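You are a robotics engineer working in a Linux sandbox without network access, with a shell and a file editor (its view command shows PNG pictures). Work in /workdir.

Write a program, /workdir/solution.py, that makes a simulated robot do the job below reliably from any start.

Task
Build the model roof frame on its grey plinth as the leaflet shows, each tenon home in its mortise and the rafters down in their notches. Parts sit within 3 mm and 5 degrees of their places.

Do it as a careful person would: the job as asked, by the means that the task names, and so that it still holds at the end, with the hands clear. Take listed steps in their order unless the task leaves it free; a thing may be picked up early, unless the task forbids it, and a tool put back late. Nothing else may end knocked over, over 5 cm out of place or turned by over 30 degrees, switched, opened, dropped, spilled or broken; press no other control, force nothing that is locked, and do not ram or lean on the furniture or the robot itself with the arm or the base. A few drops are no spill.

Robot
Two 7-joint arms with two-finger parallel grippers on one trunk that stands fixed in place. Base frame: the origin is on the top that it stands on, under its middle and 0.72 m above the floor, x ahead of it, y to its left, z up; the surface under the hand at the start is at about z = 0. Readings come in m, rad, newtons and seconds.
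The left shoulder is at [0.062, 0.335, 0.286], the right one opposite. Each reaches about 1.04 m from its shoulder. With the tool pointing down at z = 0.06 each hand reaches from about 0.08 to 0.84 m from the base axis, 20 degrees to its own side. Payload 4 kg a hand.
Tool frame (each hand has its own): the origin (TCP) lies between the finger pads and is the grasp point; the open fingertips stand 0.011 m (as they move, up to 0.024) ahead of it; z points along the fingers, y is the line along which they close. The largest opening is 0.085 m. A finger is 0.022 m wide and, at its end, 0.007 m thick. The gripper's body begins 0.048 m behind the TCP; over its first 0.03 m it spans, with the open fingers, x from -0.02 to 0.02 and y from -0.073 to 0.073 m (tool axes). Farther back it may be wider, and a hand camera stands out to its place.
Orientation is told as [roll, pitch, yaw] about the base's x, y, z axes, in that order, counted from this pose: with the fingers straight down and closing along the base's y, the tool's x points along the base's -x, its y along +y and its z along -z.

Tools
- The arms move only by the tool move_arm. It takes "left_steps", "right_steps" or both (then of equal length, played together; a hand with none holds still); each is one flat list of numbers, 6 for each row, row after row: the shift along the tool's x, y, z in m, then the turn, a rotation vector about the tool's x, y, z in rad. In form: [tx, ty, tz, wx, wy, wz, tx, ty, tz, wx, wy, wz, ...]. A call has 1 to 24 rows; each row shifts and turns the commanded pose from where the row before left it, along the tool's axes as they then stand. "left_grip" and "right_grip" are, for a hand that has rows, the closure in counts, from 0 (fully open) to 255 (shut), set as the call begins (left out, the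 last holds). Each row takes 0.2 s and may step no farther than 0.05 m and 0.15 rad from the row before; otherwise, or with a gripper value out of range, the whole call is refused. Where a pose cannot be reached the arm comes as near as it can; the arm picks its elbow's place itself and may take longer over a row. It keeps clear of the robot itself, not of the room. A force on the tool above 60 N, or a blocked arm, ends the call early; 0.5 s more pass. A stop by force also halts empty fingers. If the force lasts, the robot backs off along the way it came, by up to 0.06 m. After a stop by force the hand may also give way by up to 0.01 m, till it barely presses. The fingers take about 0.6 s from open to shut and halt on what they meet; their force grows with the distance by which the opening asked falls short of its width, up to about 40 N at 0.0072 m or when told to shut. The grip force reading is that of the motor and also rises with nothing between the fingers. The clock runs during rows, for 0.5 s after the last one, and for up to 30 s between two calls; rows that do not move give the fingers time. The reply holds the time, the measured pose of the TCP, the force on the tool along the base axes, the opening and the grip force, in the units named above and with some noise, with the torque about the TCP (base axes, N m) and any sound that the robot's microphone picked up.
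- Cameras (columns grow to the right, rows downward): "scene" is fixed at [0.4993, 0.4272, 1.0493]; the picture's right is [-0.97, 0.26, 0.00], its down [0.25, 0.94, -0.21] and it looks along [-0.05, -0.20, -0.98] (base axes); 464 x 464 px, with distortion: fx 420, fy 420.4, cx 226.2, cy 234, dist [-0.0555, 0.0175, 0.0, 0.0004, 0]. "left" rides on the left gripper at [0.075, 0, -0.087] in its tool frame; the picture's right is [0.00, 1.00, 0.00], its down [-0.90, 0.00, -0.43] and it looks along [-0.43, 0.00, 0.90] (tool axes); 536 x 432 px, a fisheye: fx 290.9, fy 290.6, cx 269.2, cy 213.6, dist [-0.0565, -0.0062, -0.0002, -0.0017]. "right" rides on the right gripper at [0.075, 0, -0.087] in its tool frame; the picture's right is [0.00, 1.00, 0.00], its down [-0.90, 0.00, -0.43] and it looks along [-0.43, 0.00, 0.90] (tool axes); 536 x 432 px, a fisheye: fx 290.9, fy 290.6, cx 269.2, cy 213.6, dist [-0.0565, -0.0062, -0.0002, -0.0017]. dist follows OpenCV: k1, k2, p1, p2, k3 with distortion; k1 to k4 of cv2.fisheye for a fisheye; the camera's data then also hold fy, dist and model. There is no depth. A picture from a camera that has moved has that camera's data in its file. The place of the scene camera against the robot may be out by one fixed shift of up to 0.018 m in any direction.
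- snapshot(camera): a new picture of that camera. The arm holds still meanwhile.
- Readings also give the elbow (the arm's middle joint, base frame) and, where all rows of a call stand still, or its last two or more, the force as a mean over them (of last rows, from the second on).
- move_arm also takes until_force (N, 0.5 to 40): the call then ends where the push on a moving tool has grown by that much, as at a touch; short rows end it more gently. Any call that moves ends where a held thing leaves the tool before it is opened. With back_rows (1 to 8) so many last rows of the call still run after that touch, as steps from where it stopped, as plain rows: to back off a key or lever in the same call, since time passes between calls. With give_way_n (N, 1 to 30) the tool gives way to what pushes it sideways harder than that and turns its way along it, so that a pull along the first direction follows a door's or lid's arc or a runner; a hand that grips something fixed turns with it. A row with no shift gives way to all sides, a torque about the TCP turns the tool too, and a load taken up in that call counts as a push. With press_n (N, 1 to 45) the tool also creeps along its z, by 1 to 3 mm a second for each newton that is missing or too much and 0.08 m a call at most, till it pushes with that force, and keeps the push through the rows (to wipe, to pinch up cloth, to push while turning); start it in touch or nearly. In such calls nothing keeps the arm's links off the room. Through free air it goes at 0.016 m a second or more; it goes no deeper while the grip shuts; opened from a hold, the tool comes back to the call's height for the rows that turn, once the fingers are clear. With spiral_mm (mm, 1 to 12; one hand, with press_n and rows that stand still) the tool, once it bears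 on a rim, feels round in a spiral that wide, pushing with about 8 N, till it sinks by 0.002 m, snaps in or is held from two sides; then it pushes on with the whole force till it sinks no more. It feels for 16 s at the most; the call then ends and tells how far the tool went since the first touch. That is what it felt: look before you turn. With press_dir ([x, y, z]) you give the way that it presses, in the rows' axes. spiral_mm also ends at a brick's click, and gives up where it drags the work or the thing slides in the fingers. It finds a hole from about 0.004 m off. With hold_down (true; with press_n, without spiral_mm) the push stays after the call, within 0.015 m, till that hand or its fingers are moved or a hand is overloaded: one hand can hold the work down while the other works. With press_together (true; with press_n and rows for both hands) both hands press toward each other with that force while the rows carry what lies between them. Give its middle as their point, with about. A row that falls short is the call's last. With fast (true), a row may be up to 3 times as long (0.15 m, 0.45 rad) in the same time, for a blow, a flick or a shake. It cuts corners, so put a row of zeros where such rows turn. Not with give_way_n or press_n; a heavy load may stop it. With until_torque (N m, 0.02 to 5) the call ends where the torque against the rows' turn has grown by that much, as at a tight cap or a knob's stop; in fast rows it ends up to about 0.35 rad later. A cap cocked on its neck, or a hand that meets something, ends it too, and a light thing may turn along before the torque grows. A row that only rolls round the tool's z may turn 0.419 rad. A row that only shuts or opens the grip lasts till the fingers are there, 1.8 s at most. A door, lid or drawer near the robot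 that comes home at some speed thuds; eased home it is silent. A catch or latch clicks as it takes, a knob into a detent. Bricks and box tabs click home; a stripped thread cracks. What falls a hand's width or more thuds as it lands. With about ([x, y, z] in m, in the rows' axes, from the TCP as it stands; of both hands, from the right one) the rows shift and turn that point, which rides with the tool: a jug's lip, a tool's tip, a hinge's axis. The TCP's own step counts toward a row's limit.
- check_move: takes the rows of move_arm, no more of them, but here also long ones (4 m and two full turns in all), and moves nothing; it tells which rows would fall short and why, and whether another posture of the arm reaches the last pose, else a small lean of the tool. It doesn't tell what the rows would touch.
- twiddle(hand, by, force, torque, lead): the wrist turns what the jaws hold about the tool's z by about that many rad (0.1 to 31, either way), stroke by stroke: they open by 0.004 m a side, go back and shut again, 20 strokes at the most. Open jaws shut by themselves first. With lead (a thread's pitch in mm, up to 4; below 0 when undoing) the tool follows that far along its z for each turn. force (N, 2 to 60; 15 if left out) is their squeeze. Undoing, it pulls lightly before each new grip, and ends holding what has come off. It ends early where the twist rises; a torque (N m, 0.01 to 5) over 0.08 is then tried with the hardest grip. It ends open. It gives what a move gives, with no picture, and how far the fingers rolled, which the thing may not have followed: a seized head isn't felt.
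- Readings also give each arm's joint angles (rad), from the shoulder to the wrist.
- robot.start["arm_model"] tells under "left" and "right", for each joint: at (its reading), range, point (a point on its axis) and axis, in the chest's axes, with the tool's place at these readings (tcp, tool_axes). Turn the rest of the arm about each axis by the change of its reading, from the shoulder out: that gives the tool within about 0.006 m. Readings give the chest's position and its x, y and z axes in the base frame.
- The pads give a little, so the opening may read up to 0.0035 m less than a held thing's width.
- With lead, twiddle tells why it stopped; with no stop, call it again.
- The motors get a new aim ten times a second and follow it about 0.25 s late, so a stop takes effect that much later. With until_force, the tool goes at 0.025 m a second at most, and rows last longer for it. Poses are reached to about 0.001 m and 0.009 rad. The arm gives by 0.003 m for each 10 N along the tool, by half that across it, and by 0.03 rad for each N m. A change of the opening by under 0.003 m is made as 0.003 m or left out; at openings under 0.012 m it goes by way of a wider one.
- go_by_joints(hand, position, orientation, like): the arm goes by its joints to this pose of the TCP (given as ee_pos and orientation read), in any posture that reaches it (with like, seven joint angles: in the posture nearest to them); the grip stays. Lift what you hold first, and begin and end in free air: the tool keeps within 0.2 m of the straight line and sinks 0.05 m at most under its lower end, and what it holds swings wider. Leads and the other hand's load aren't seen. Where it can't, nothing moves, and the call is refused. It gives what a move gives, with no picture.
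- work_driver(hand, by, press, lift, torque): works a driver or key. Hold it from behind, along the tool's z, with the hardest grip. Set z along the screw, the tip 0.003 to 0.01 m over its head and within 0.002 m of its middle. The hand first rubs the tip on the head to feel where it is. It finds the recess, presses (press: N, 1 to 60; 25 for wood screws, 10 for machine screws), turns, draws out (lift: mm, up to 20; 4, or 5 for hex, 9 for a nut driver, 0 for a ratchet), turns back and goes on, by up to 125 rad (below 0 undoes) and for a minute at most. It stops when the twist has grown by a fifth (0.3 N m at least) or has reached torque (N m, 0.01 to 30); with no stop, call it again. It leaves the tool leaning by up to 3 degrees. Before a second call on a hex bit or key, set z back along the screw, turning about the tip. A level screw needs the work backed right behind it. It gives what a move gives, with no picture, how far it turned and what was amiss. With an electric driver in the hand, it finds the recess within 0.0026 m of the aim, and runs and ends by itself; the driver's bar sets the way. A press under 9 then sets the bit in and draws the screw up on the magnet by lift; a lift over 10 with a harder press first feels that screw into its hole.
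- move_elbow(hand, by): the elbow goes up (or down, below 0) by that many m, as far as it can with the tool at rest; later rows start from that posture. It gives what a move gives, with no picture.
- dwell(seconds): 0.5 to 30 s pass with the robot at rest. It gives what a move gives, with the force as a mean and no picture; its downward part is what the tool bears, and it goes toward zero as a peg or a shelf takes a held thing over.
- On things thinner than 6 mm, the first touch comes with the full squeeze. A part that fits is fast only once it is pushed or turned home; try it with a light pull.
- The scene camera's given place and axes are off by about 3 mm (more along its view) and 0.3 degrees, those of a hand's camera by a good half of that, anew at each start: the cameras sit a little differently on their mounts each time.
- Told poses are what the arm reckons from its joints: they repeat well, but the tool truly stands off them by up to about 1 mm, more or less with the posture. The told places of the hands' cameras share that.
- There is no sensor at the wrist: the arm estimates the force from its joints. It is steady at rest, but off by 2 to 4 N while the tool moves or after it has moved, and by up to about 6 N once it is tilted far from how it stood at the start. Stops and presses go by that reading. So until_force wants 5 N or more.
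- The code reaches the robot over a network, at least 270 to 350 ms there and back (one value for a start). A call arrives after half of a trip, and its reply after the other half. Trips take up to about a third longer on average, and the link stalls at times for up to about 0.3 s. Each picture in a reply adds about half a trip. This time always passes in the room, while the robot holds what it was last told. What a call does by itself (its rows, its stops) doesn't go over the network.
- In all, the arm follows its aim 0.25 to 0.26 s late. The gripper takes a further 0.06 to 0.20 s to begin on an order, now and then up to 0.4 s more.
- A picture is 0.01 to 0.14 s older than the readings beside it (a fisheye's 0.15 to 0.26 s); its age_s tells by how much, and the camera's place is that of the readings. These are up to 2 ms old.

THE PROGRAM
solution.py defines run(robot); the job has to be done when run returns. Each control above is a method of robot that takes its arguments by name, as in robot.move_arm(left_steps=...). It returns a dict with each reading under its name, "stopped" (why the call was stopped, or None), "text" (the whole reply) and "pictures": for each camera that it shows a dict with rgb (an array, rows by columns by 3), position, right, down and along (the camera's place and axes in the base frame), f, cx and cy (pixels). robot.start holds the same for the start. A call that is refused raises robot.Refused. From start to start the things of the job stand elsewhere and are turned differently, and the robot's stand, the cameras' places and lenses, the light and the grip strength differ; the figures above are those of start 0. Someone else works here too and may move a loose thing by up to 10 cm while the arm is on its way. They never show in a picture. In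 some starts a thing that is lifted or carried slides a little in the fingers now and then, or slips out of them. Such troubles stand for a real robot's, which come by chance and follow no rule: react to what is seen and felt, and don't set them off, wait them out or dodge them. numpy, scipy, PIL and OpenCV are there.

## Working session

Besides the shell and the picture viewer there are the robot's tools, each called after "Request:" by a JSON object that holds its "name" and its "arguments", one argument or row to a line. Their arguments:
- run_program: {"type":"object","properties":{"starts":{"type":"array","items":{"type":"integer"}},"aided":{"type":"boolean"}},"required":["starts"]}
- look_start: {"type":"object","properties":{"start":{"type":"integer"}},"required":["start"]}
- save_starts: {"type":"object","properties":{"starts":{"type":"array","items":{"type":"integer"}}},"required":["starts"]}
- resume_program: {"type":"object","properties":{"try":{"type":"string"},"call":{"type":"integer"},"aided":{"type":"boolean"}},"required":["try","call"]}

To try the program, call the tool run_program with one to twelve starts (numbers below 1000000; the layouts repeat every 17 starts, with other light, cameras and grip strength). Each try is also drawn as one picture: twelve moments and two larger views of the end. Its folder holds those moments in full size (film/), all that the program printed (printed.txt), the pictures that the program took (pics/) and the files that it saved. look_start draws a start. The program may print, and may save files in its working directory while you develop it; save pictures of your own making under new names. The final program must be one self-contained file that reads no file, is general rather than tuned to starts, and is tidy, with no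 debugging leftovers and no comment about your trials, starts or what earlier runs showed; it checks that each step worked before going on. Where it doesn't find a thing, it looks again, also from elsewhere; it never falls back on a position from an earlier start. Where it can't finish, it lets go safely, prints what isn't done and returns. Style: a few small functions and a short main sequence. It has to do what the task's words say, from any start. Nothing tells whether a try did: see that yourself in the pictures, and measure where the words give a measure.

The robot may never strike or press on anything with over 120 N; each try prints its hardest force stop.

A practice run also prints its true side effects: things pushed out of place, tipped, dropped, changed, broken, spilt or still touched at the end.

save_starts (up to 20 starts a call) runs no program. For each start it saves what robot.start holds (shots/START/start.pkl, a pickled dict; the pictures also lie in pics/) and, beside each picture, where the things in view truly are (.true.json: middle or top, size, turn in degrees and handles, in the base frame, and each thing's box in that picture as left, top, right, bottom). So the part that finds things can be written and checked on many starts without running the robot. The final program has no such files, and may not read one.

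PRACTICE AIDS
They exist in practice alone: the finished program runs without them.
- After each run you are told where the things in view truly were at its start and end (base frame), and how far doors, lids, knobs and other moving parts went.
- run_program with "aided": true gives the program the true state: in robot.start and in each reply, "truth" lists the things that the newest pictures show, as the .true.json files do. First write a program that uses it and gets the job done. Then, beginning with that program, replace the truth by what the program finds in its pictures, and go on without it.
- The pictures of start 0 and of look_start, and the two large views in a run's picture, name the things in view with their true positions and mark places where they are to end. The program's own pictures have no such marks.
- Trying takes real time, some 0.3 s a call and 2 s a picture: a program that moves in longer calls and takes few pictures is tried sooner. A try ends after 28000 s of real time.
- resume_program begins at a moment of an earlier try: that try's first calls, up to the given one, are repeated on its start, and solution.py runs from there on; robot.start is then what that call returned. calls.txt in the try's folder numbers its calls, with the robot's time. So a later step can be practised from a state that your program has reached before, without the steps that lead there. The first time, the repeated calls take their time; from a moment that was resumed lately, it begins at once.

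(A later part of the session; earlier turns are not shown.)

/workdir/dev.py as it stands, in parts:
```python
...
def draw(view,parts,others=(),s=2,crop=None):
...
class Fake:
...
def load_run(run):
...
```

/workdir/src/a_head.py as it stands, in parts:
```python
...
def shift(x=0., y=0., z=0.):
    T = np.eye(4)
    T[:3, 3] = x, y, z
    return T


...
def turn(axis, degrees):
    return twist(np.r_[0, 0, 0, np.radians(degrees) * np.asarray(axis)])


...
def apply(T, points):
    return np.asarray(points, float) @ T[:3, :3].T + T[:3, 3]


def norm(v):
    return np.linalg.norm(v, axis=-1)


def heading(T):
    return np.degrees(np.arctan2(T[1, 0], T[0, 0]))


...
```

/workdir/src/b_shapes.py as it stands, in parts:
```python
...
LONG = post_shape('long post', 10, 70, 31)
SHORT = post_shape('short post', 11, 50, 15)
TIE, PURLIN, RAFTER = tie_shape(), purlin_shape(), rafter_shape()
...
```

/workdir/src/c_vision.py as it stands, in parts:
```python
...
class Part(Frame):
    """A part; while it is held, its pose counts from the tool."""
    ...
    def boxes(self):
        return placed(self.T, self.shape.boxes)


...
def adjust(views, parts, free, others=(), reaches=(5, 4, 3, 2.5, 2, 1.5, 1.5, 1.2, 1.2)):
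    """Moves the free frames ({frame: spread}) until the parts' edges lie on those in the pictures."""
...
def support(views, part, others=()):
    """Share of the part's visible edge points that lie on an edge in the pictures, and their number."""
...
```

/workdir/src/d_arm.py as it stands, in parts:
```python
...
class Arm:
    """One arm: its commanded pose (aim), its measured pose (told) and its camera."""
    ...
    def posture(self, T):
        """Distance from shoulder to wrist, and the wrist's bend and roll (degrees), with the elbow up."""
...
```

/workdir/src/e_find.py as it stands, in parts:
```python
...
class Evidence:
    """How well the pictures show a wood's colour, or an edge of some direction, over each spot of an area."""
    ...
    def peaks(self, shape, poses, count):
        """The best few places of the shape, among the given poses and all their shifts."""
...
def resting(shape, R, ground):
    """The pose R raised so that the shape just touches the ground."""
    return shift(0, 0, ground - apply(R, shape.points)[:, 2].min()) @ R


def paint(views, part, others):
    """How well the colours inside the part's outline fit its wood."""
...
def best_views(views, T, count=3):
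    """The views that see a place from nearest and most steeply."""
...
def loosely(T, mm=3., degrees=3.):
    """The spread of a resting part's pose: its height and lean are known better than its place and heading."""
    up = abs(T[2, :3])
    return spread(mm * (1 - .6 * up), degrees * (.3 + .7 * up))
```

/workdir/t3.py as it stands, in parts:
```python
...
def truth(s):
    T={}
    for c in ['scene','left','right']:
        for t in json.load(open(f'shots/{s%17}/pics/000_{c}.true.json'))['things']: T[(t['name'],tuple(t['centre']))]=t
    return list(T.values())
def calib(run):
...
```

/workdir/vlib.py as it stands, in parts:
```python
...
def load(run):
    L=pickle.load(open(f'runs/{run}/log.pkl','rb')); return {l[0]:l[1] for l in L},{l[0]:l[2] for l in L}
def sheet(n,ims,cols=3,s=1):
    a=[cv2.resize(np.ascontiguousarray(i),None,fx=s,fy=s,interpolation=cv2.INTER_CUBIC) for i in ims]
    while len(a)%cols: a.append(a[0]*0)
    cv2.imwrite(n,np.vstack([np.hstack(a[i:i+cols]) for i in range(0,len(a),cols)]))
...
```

```bash
cd /workdir && cat > t5.py <<'E'
from dev import *
d,arm,V=load_run('006_start4')
sheet('v/a.png',[v.rgb[...,::-1].astype(np.uint8) for v in V[1:7]],3,1)
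E
python t5.py; cat shots/4/pics/000_scene.true.json | head -60; cat runs/006_start4/debug.txt; cat runs/006_start4/calls.txt | cut -c1-200
```

```text
{"time_s": 0.0, "things": [{"name": "model plinth", "centre": [0.487, 0.175, 0.02], "size": [0.256, 0.168, 0.022], "yaw": 177.0, "tilt": 0, "foot_top_z": [0.009, 0.031], "box": [147, 144, 285, 272]}, {"name": "long model post", "centre": [0.287, 0.286, 0.067], "size": [0.018, 0.018, 0.111], "yaw": 177.0, "tilt": 0, "foot_top_z": [0.011, 0.122], "box": [310, 172, 328, 194]}, {"name": "long model post", "centre": [0.239, 0.288, 0.067], "size": [0.018, 0.018, 0.111], "yaw": 177.0, "tilt": 0, "foot_top_z": [0.011, 0.122], "box": [328, 160, 346, 182]}, {"name": "long model post", "centre": [0.191, 0.291, 0.067], "size": [0.018, 0.018, 0.111], "yaw": 177.0, "tilt": 0, "foot_top_z": [0.011, 0.122], "box": [344, 146, 364, 169]}, {"name": "long model post", "centre": [0.289, 0.334, 0.067], "size": [0.018, 0.018, 0.111], "yaw": 177.0, "tilt": 0, "foot_top_z": [0.011, 0.122], "box": [323, 191, 343, 210]}, {"name": "model tie beam", "centre": [0.587, 0.327, 0.017], "size": [0.018, 0.15, 0.016], "yaw": -86.0, "tilt": 0, "foot_top_z": [0.009, 0.025], "box": [197, 262, 252, 316]}, {"name": "short model post", "centre": [0.241, 0.336, 0.048], "size": [0.018, 0.018, 0.076], "yaw": 177.0, "tilt": 0, "foot_top_z": [0.01, 0.086], "box": [341, 182, 357, 198]}, {"name": "model tie beam", "centre": [0.421, 0.371, 0.009], "size": [0.018, 0.15, 0.016], "yaw": -93.0, "tilt": 90, "foot_top_z": [0.0, 0.018], "box": [266, 233, 324, 280]}, {"name": "short model post", "centre": [0.193, 0.339, 0.048], "size": [0.018, 0.018, 0.076], "yaw": 177.0, "tilt": 0, "foot_top_z": [0.01, 0.086], "box": [357, 168, 375, 186]}, {"name": "notched model beam", "centre":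 [0.703, 0.24, 0.017], "size": [0.256, 0.018, 0.016], "yaw": 90.0, "tilt": 0, "foot_top_z": [0.009, 0.025], "box": [118, 244, 198, 341]}, {"name": "notched model beam", "centre": [0.74, 0.188, 0.017], "size": [0.256, 0.018, 0.016], "yaw": -93.0, "tilt": 0, "foot_top_z": [0.009, 0.025], "box": [92, 236, 168, 336]}, {"name": "notched model beam", "centre": [0.887, 0.15, 0.008], "size": [0.256, 0.018, 0.016], "yaw": 68.0, "tilt": 0, "foot_top_z": [0.0, 0.016], "box": [47, 258, 88, 374]}, {"name": "model rafter pair", "centre": [0.303, 0.156, 0.067], "size": [0.012, 0.176, 0.112], "yaw": 177.0, "tilt": 0, "foot_top_z": [0.011, 0.123], "box": [247, 118, 299, 181]}, {"name": "model rafter pair", "centre": [0.257, 0.158, 0.067], "size": [0.012, 0.176, 0.112], "yaw": 177.0, "tilt": 0, "foot_top_z": [0.011, 0.123], "box": [263, 107, 315, 170]}, {"name": "model rafter pair", "centre": [0.212, 0.161, 0.067], "size": [0.012, 0.176, 0.112], "yaw": 177.0, "tilt": 0, "foot_top_z": [0.011, 0.123], "box": [279, 95, 331, 159]}, {"name": "model rafter pair", "centre": [0.166, 0.163, 0.067], "size": [0.012, 0.176, 0.112], "yaw": 177.0, "tilt": 0, "foot_top_z": [0.011, 0.123], "box": [294, 85, 347, 147]}]}1 3.3 s move_arm
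2 3.7 s snapshot
3 7.3 s move_arm
4 7.8 s snapshot
5 10.0 s move_arm
6 10.4 s snapshot
7 12.6 s move_arm
8 13.0 s snapshot
9 18.4 s move_arm
10 18.8 s snapshot
11 21.0 s move_arm
12 21.3 s snapshot
13 24.6 s move_arm
14 24.9 s snapshotcat: runs/006_start4/debug.txt: No such file or directory
```

View /workdir/v/a.png

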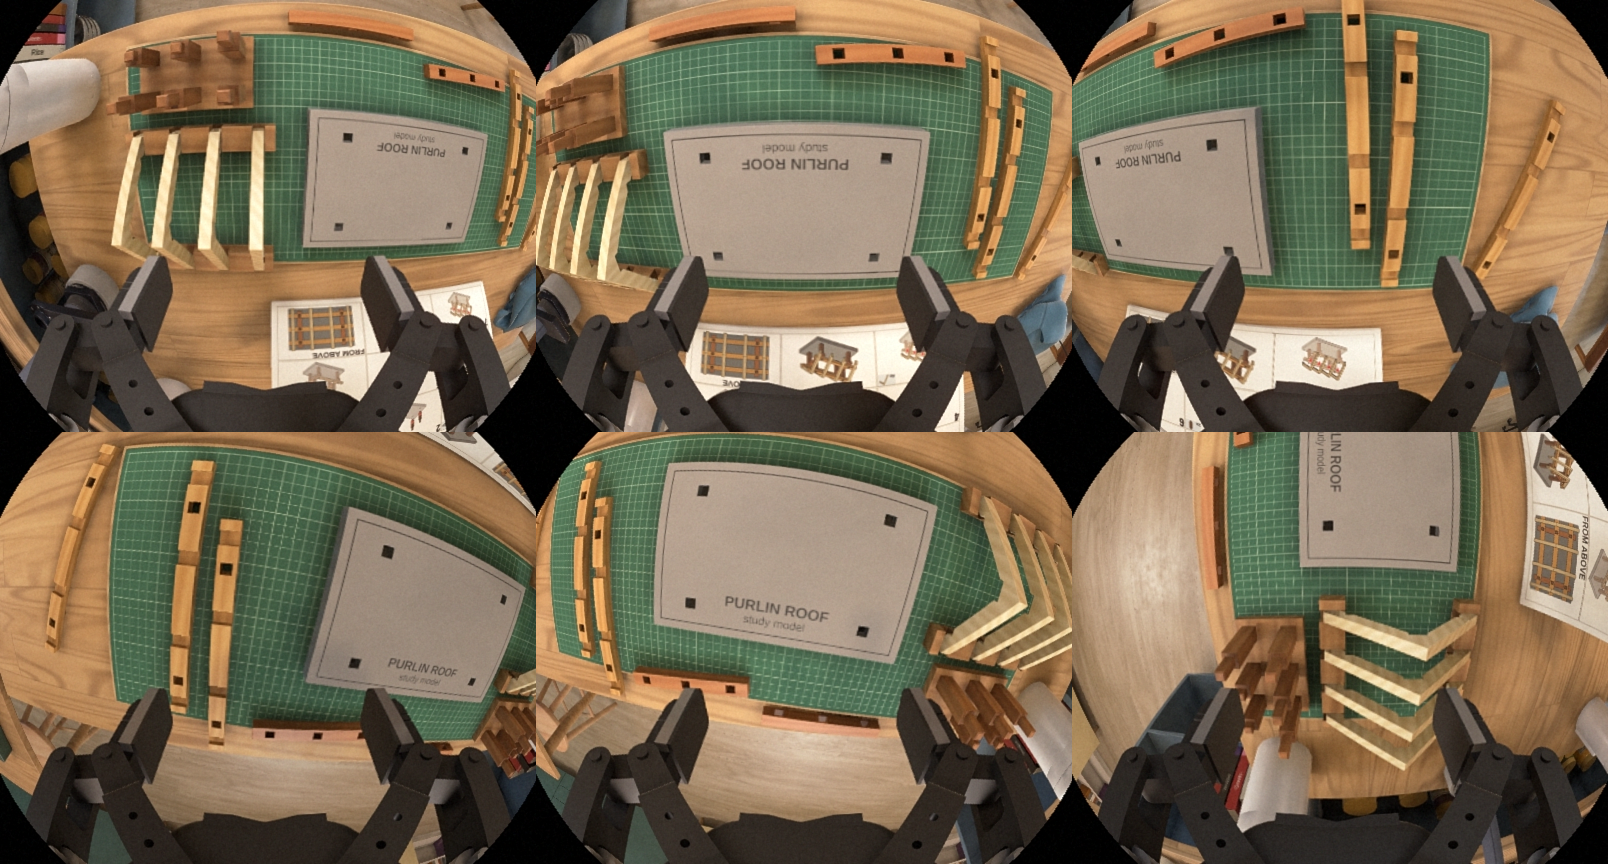

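```bash
cd /workdir && cat > t5.py <<'E'
from t3 import *
d=pickle.load(open('shots/0/start.pkl','rb')); arm=Arm(Fake(d),'left')
print(arm.upper,arm.fore,arm.length,arm.shoulder)
for s in range(17):
    out=[]
    for t in truth(s):
        if 'beam' not in t['name']: continue
        L=256 if 'notch' in t['name'] else 150
        yaw=t['yaw']+(0 if L==256 else 90)
        P=shift(*np.array(t['centre'])*1000)@turn(Z,yaw)
        res=[]
        for margin in (14,4):
          for offs,tilts in (((0,),(0,)),(np.linspace(-L/2+20,L/2-20,7),(0,15,-15,30,-30,45,-45))):
            best=99
            for lean in sorted(range(-40,41,2),key=abs):
                if any(arm.posture(P@shift(o,0,0)@turn(X,lean)@turn(Y,180+tl)@shift(0,0,-22))[0]<arm.upper+arm.fore-margin for o in offs for tl in tilts): best=abs(lean);break
            res.append(best)
        if res[0]: out.append('%s(%d,%d,%d,t%d)%s'%(t['name'][:1],P[0,3],P[1,3],yaw,t['tilt'],res))
    print(s,*out)
E
python t5.py 2>&1 | grep -v Warn
```

```text
420.79891872484654 314.4658646021854 309.50066235793423 [ 62.  335.  285.8]
0 n(859,213,91,t0)[16, 14, 14, 12]
1 m(931,204,63,t90)[32, 24, 30, 22] n(815,225,-91,t0)[8, 8, 6, 6] n(863,224,-91,t0)[16, 16, 14, 14]
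2 n(770,209,-92,t0)[2, 0, 0, 0] n(818,208,-92,t0)[10, 8, 8, 6]
3 n(897,243,116,t5)[28, 0, 24, 0] n(794,150,-96,t0)[8, 6, 6, 4]
4 n(887,150,68,t0)[24, 22, 22, 20]
5 n(811,197,-93,t0)[8, 8, 6, 6] n(887,236,103,t0)[22, 14, 20, 12]
6 n(783,210,-90,t0)[4, 0, 2, 0] n(856,169,-82,t0)[18, 10, 16, 8]
7 n(867,216,112,t5)[20, 0, 18, 0]
8 n(846,178,64,t5)[16, 10, 14, 8]
9 n(773,183,-94,t0)[2, 0, 0, 0] n(821,180,-94,t0)[10, 10, 10, 8] n(869,176,-94,t0)[20, 18, 18, 16]
10 n(827,128,-79,t0)[16, 0, 14, 0]
11 n(817,257,-82,t0)[8, 4, 6, 2]
12 n(904,193,-71,t0)[28, 10, 26, 6] n(780,205,-90,t0)[2, 0, 2, 0]
13 n(867,250,92,t90)[16, 16, 16, 14] n(798,207,-92,t0)[6, 4, 4, 2]
14 n(908,235,-97,t0)[24, 24, 22, 22] n(794,200,-90,t0)[6, 4, 4, 2]
15 n(830,153,78,t0)[14, 14, 12, 12]
16 n(775,178,-93,t0)[4, 0, 2, 0] n(823,175,-93,t0)[12, 10, 10, 8] n(921,140,74,t11)[30, 30, 28, 28]
```

```bash
cd /workdir
cat >> src/e_find.py <<'E'
def distance(points, boxes):
    """Least distance from the points to the boxes; below zero inside."""
    frames, halves = map(np.array, zip(*boxes))
    out = abs((points - frames[:, None, :3, 3]) @ frames[:, :3, :3]) - halves[:, None]
    return (norm(np.maximum(out, 0)) + np.minimum(out.max(-1), 0)).min()


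def overlaps(part, others):
    return distance(apply(part.T, part.shape.core), [b for other in others for b in other.boxes()]) < 4.5


def settle(views, shape, T, others):
    """The part fitted near the pose T, on whichever of its long faces matches the pictures best."""
    rolls = {TIE: (0, 90, 180, 270), PURLIN: (0, 90, 180, 270)}.get(shape, (0,))
    fits = []
    for roll in rolls:
        part = Part(shape, T @ turn(X, roll))
        adjust(views, [part], {part: loosely(part.T, 4, 5)}, others, (4, 3, 3, 2, 2, 1.5, 1.2))
        share, count = support(views, part, others)
        fits.append(((share - .4) * count, share, part))
    return max(fits, key=lambda fit: fit[0])[1:]


def find_parts(evidence, shape, poses, wanted, known):
    """Up to the wanted number of parts of one shape, clear of the known ones and of each other."""
    fits = []
    for _, T in evidence.peaks(shape, poses, wanted + 12):
        if len(fits) < wanted + 4 and not overlaps(Part(shape, T), known):
            views = best_views(evidence.views, T)
            share, part = settle(views, shape, T, known)
            colour = paint(views, part, known)
            if share > .5 and colour > .15:
                fits.append((share + .3 * colour, part))
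    found = []
    for _, part in sorted(fits, key=lambda fit: -fit[0]):
        if len(found) < wanted and not overlaps(part, known + found):
            part.q = _
            found.append(part)
    return found


def standing_poses(shape, plinth):
    """Posts and rafters in their holders, which are square to the plinth, and beams on the table or mat."""
    if shape in (TIE, PURLIN):
        return [resting(shape, turn(Z, yaw), ground) for yaw in np.arange(0, 180, 1.) for ground in (1, 10)]
    return [resting(shape, turn(Z, heading(plinth) + 90 * (shape is RAFTER)), 11)]


def fallen_poses(shape, plinth):
    """A part lying flat on the table, the mat or the plinth."""
    flat = turn(Y, 90) if shape in (LONG, SHORT) else turn(X, 90)
    return [resting(shape, turn(Z, yaw) @ flat, ground) for yaw in np.arange(0, 360, 2.) for ground in (0, 9, 20, 31)]


E
cat > t6.py <<'E'
from t3 import *
for run in sys.argv[1:]:
    arm,V,P,mat=calib(run); tr=truth(int(run.split('start')[1]))
    t=time.time(); E=Evidence(V,(100,1050,-20,440)); known=[P]; out=[]
    for shape,n in [(RAFTER,4),(LONG,4),(SHORT,2),(PURLIN,3),(TIE,2)]:
        f=find_parts(E,shape,standing_poses(shape,P.T),n,known); known+=f
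        if len(f)<n:
            g=find_parts(E,shape,fallen_poses(shape,P.T),n-len(f),known); known+=g; f+=g; out.append('FALLEN')
        for p in f:
            x=min([x for x in tr if all(w in x['name'] for w in shape.name.split())],key=lambda x:norm(np.array(x['centre'])*1000-p.T[:3,3]))
            tilt=np.degrees(np.arccos(p.T[2,2]))
            out.append('%s%.2f d%.1f t%d/%d'%(shape.name[0],p.q,norm(np.array(x['centre'])*1000-p.T[:3,3]),round(tilt),x['tilt']))
    print(run,'%.0fs'%(time.time()-t),len(known),' | '.join(out))
E
python t6.py 006_start1 006_start3 006_start4 007_start11 007_start12 007_start13 007_start16
```

```text
006_start1 8s 16 r0.99 d0.8 t0/0 | r0.96 d1.2 t1/0 | r0.91 d0.6 t0/0 | r0.87 d0.9 t0/0 | l1.09 d1.3 t1/0 | l1.03 d0.5 t1/0 | l1.02 d0.8 t1/0 | l0.98 d1.1 t1/0 | s0.96 d1.8 t1/0 | s0.87 d1.9 t1/0 | n1.14 d1.3 t0/0 | n1.10 d1.4 t1/0 | n1.09 d1.5 t1/0 | t1.18 d1.0 t1/0 | t1.15 d1.1 t89/90
006_start3 9s 16 r0.96 d0.7 t1/0 | r0.93 d0.4 t0/0 | r0.92 d1.4 t1/0 | r0.91 d0.7 t0/0 | l1.07 d0.8 t1/0 | l1.05 d0.4 t1/0 | l0.98 d0.6 t1/0 | l0.94 d1.0 t1/0 | s0.93 d0.2 t1/0 | s0.82 d1.6 t1/0 | n1.15 d1.4 t1/0 | n1.12 d1.2 t1/0 | n1.00 d1.4 t3/5 | t1.19 d0.5 t1/0 | t1.15 d1.0 t0/0
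006_start4 8s 16 r0.95 d1.3 t0/0 | r0.88 d1.4 t1/0 | r0.88 d0.9 t0/0 | r0.84 d0.8 t0/0 | l1.05 d0.8 t1/0 | l1.05 d0.7 t0/0 | l1.01 d0.5 t1/0 | l0.98 d0.2 t1/0 | s0.89 d1.4 t1/0 | s0.86 d1.8 t1/0 | n1.12 d1.6 t0/0 | n1.10 d1.9 t1/0 | n1.02 d1.5 t0/0 | t1.14 d1.5 t0/0 | t0.97 d0.8 t90/90
007_start11 9s 16 r0.98 d1.3 t0/0 | r0.90 d1.5 t0/0 | r0.87 d1.0 t1/0 | r0.84 d1.1 t0/0 | l1.00 d0.7 t1/0 | l0.99 d0.2 t1/0 | l0.98 d1.3 t1/0 | l0.87 d1.2 t1/0 | s0.92 d1.1 t1/0 | s0.83 d1.8 t0/0 | n1.13 d1.3 t1/0 | n1.08 d1.9 t2/0 | n1.07 d1.3 t3/0 | t1.17 d1.2 t0/0 | t1.11 d1.2 t2/0
007_start12 9s 16 r0.95 d0.8 t0/0 | r0.90 d0.7 t1/0 | r0.88 d0.6 t0/0 | r0.86 d1.4 t1/0 | l0.97 d0.8 t1/0 | l0.96 d1.1 t1/0 | l0.90 d1.1 t1/0 | l0.81 d1.4 t2/0 | s0.90 d1.6 t1/0 | s0.74 d2.1 t0/0 | n1.16 d0.7 t2/0 | n1.10 d1.0 t2/0 | n1.00 d1.2 t1/0 | t1.01 d0.8 t89/90 | t0.99 d0.5 t89/90
007_start13 12s 15 r0.94 d1.2 t0/0 | r0.87 d1.2 t1/0 | r0.86 d1.6 t1/0 | r0.85 d1.4 t0/0 | l0.95 d0.9 t1/0 | l0.94 d0.8 t0/0 | l0.90 d1.0 t1/0 | l0.73 d2.3 t0/0 | FALLEN | s0.84 d1.5 t1/0 | s0.74 d395.4 t87/0 | n1.12 d1.2 t3/0 | n1.10 d0.9 t2/0 | n0.97 d2.0 t89/90 | FALLEN | t1.15 d1.1 t0/0
007_start16 9s 16 r0.90 d1.3 t0/0 | r0.82 d1.7 t2/0 | r0.81 d0.9 t0/0 | r0.78 d1.7 t0/0 | l0.98 d1.6 t1/0 | l0.96 d1.4 t1/0 | l0.90 d1.3 t1/0 | l0.81 d1.2 t1/0 | s0.85 d2.0 t0/0 | s0.81 d1.4 t1/0 | n1.11 d1.8 t1/0 | n1.04 d1.5 t3/0 | n0.86 d2.5 t5/11 | t1.21 d1.3 t0/0 | t0.96 d1.9 t1/0
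```

```bash
cd /workdir && cat > t7.py <<'E'
from t3 import *
run=sys.argv[1]
arm,V,P,mat=calib(run); tr=truth(int(run.split('start')[1]))
E=Evidence(V,(100,1050,-20,440)); known=[P]
for shape,n in [(RAFTER,4),(LONG,4),(PURLIN,3),(TIE,2)]:
    known+=find_parts(E,shape,standing_poses(shape,P.T),n,known)
for sc,T in E.peaks(SHORT,standing_poses(SHORT,P.T),25):
    W=best_views(V,T); sh,p=settle(W,SHORT,T,known)
    print('%.2f'%sc,T[:3,3],overlaps(Part(SHORT,T),known),'%.2f'%sh,paint(W,p,known),[V.index(w) for w in W])
print([x['centre'] for x in tr if 'short' in x['name']])
sheet('v/a.png',[draw(v,known,s=2) for v in (V[0],V[5])],2,1)
E
python t7.py 007_start13
```

```text
0.46 [294. 348.  49.] True 0.45 0.0 [0, 5, 4]
0.45 [294. 298.  49.] True 0.68 0.0 [0, 5, 1]
0.44 [246. 348.  49.] False 0.71 0.44180161293063847 [0, 5, 4]
0.44 [230. 296.  49.] False 0.34 0.33947744965553284 [0, 5, 4]
0.42 [210. 298.  49.] True 0.41 0.3762996056500603 [0, 5, 4]
0.41 [184. 300.  49.] False 0.40 0.21639639139175415 [0, 5, 4]
0.41 [284. 346.  49.] True 0.44 0.0 [0, 5, 4]
0.40 [200. 300.  49.] True 0.42 0.0 [0, 5, 4]
0.40 [240. 298.  49.] True 0.31 0.0 [0, 5, 4]
0.39 [204. 350.  49.] False 0.39 0.2862183783689271 [0, 5, 4]
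0.39 [250. 300.  49.] True 0.75 0.0 [0, 5, 4]
0.38 [256. 346.  49.] False 0.28 0.43506741285324096 [0, 5, 4]
0.38 [220. 300.  49.] False 0.24 0.6048224925994873 [0, 5, 4]
0.36 [284. 292.  49.] True 0.31 0.0 [0, 5, 1]
0.36 [260. 298.  49.] False 0.22 0.5165328154606479 [0, 5, 4]
0.36 [308. 346.  49.] True 0.26 0.6289128739582864 [0, 5, 4]
0.35 [304. 296.  49.] True 0.40 0.7574728865708623 [0, 5, 1]
0.35 [214. 348.  49.] False 0.29 0.3640198789929089 [0, 5, 4]
0.35 [292. 338.  49.] True 0.41 0.45256319642066956 [0, 5, 4]
0.33 [234. 346.  49.] False 0.32 0.4793496523052454 [0, 5, 4]
0.33 [286. 356.  49.] True 0.51 0.0 [0, 5, 4]
0.32 [174. 302.  49.] False 0.20 0.0075767794623970985 [0, 5, 4]
0.32 [266. 348.  49.] False 0.32 0.4092068529129028 [0, 5, 4]
0.32 [276. 300.  49.] False 0.22 0.3562963902950287 [0, 5, 1]
0.31 [224. 350.  49.] False 0.36 0.4857778708009343 [0, 5, 4]
[[0.248, 0.348, 0.048], [0.2, 0.349, 0.048]]
```

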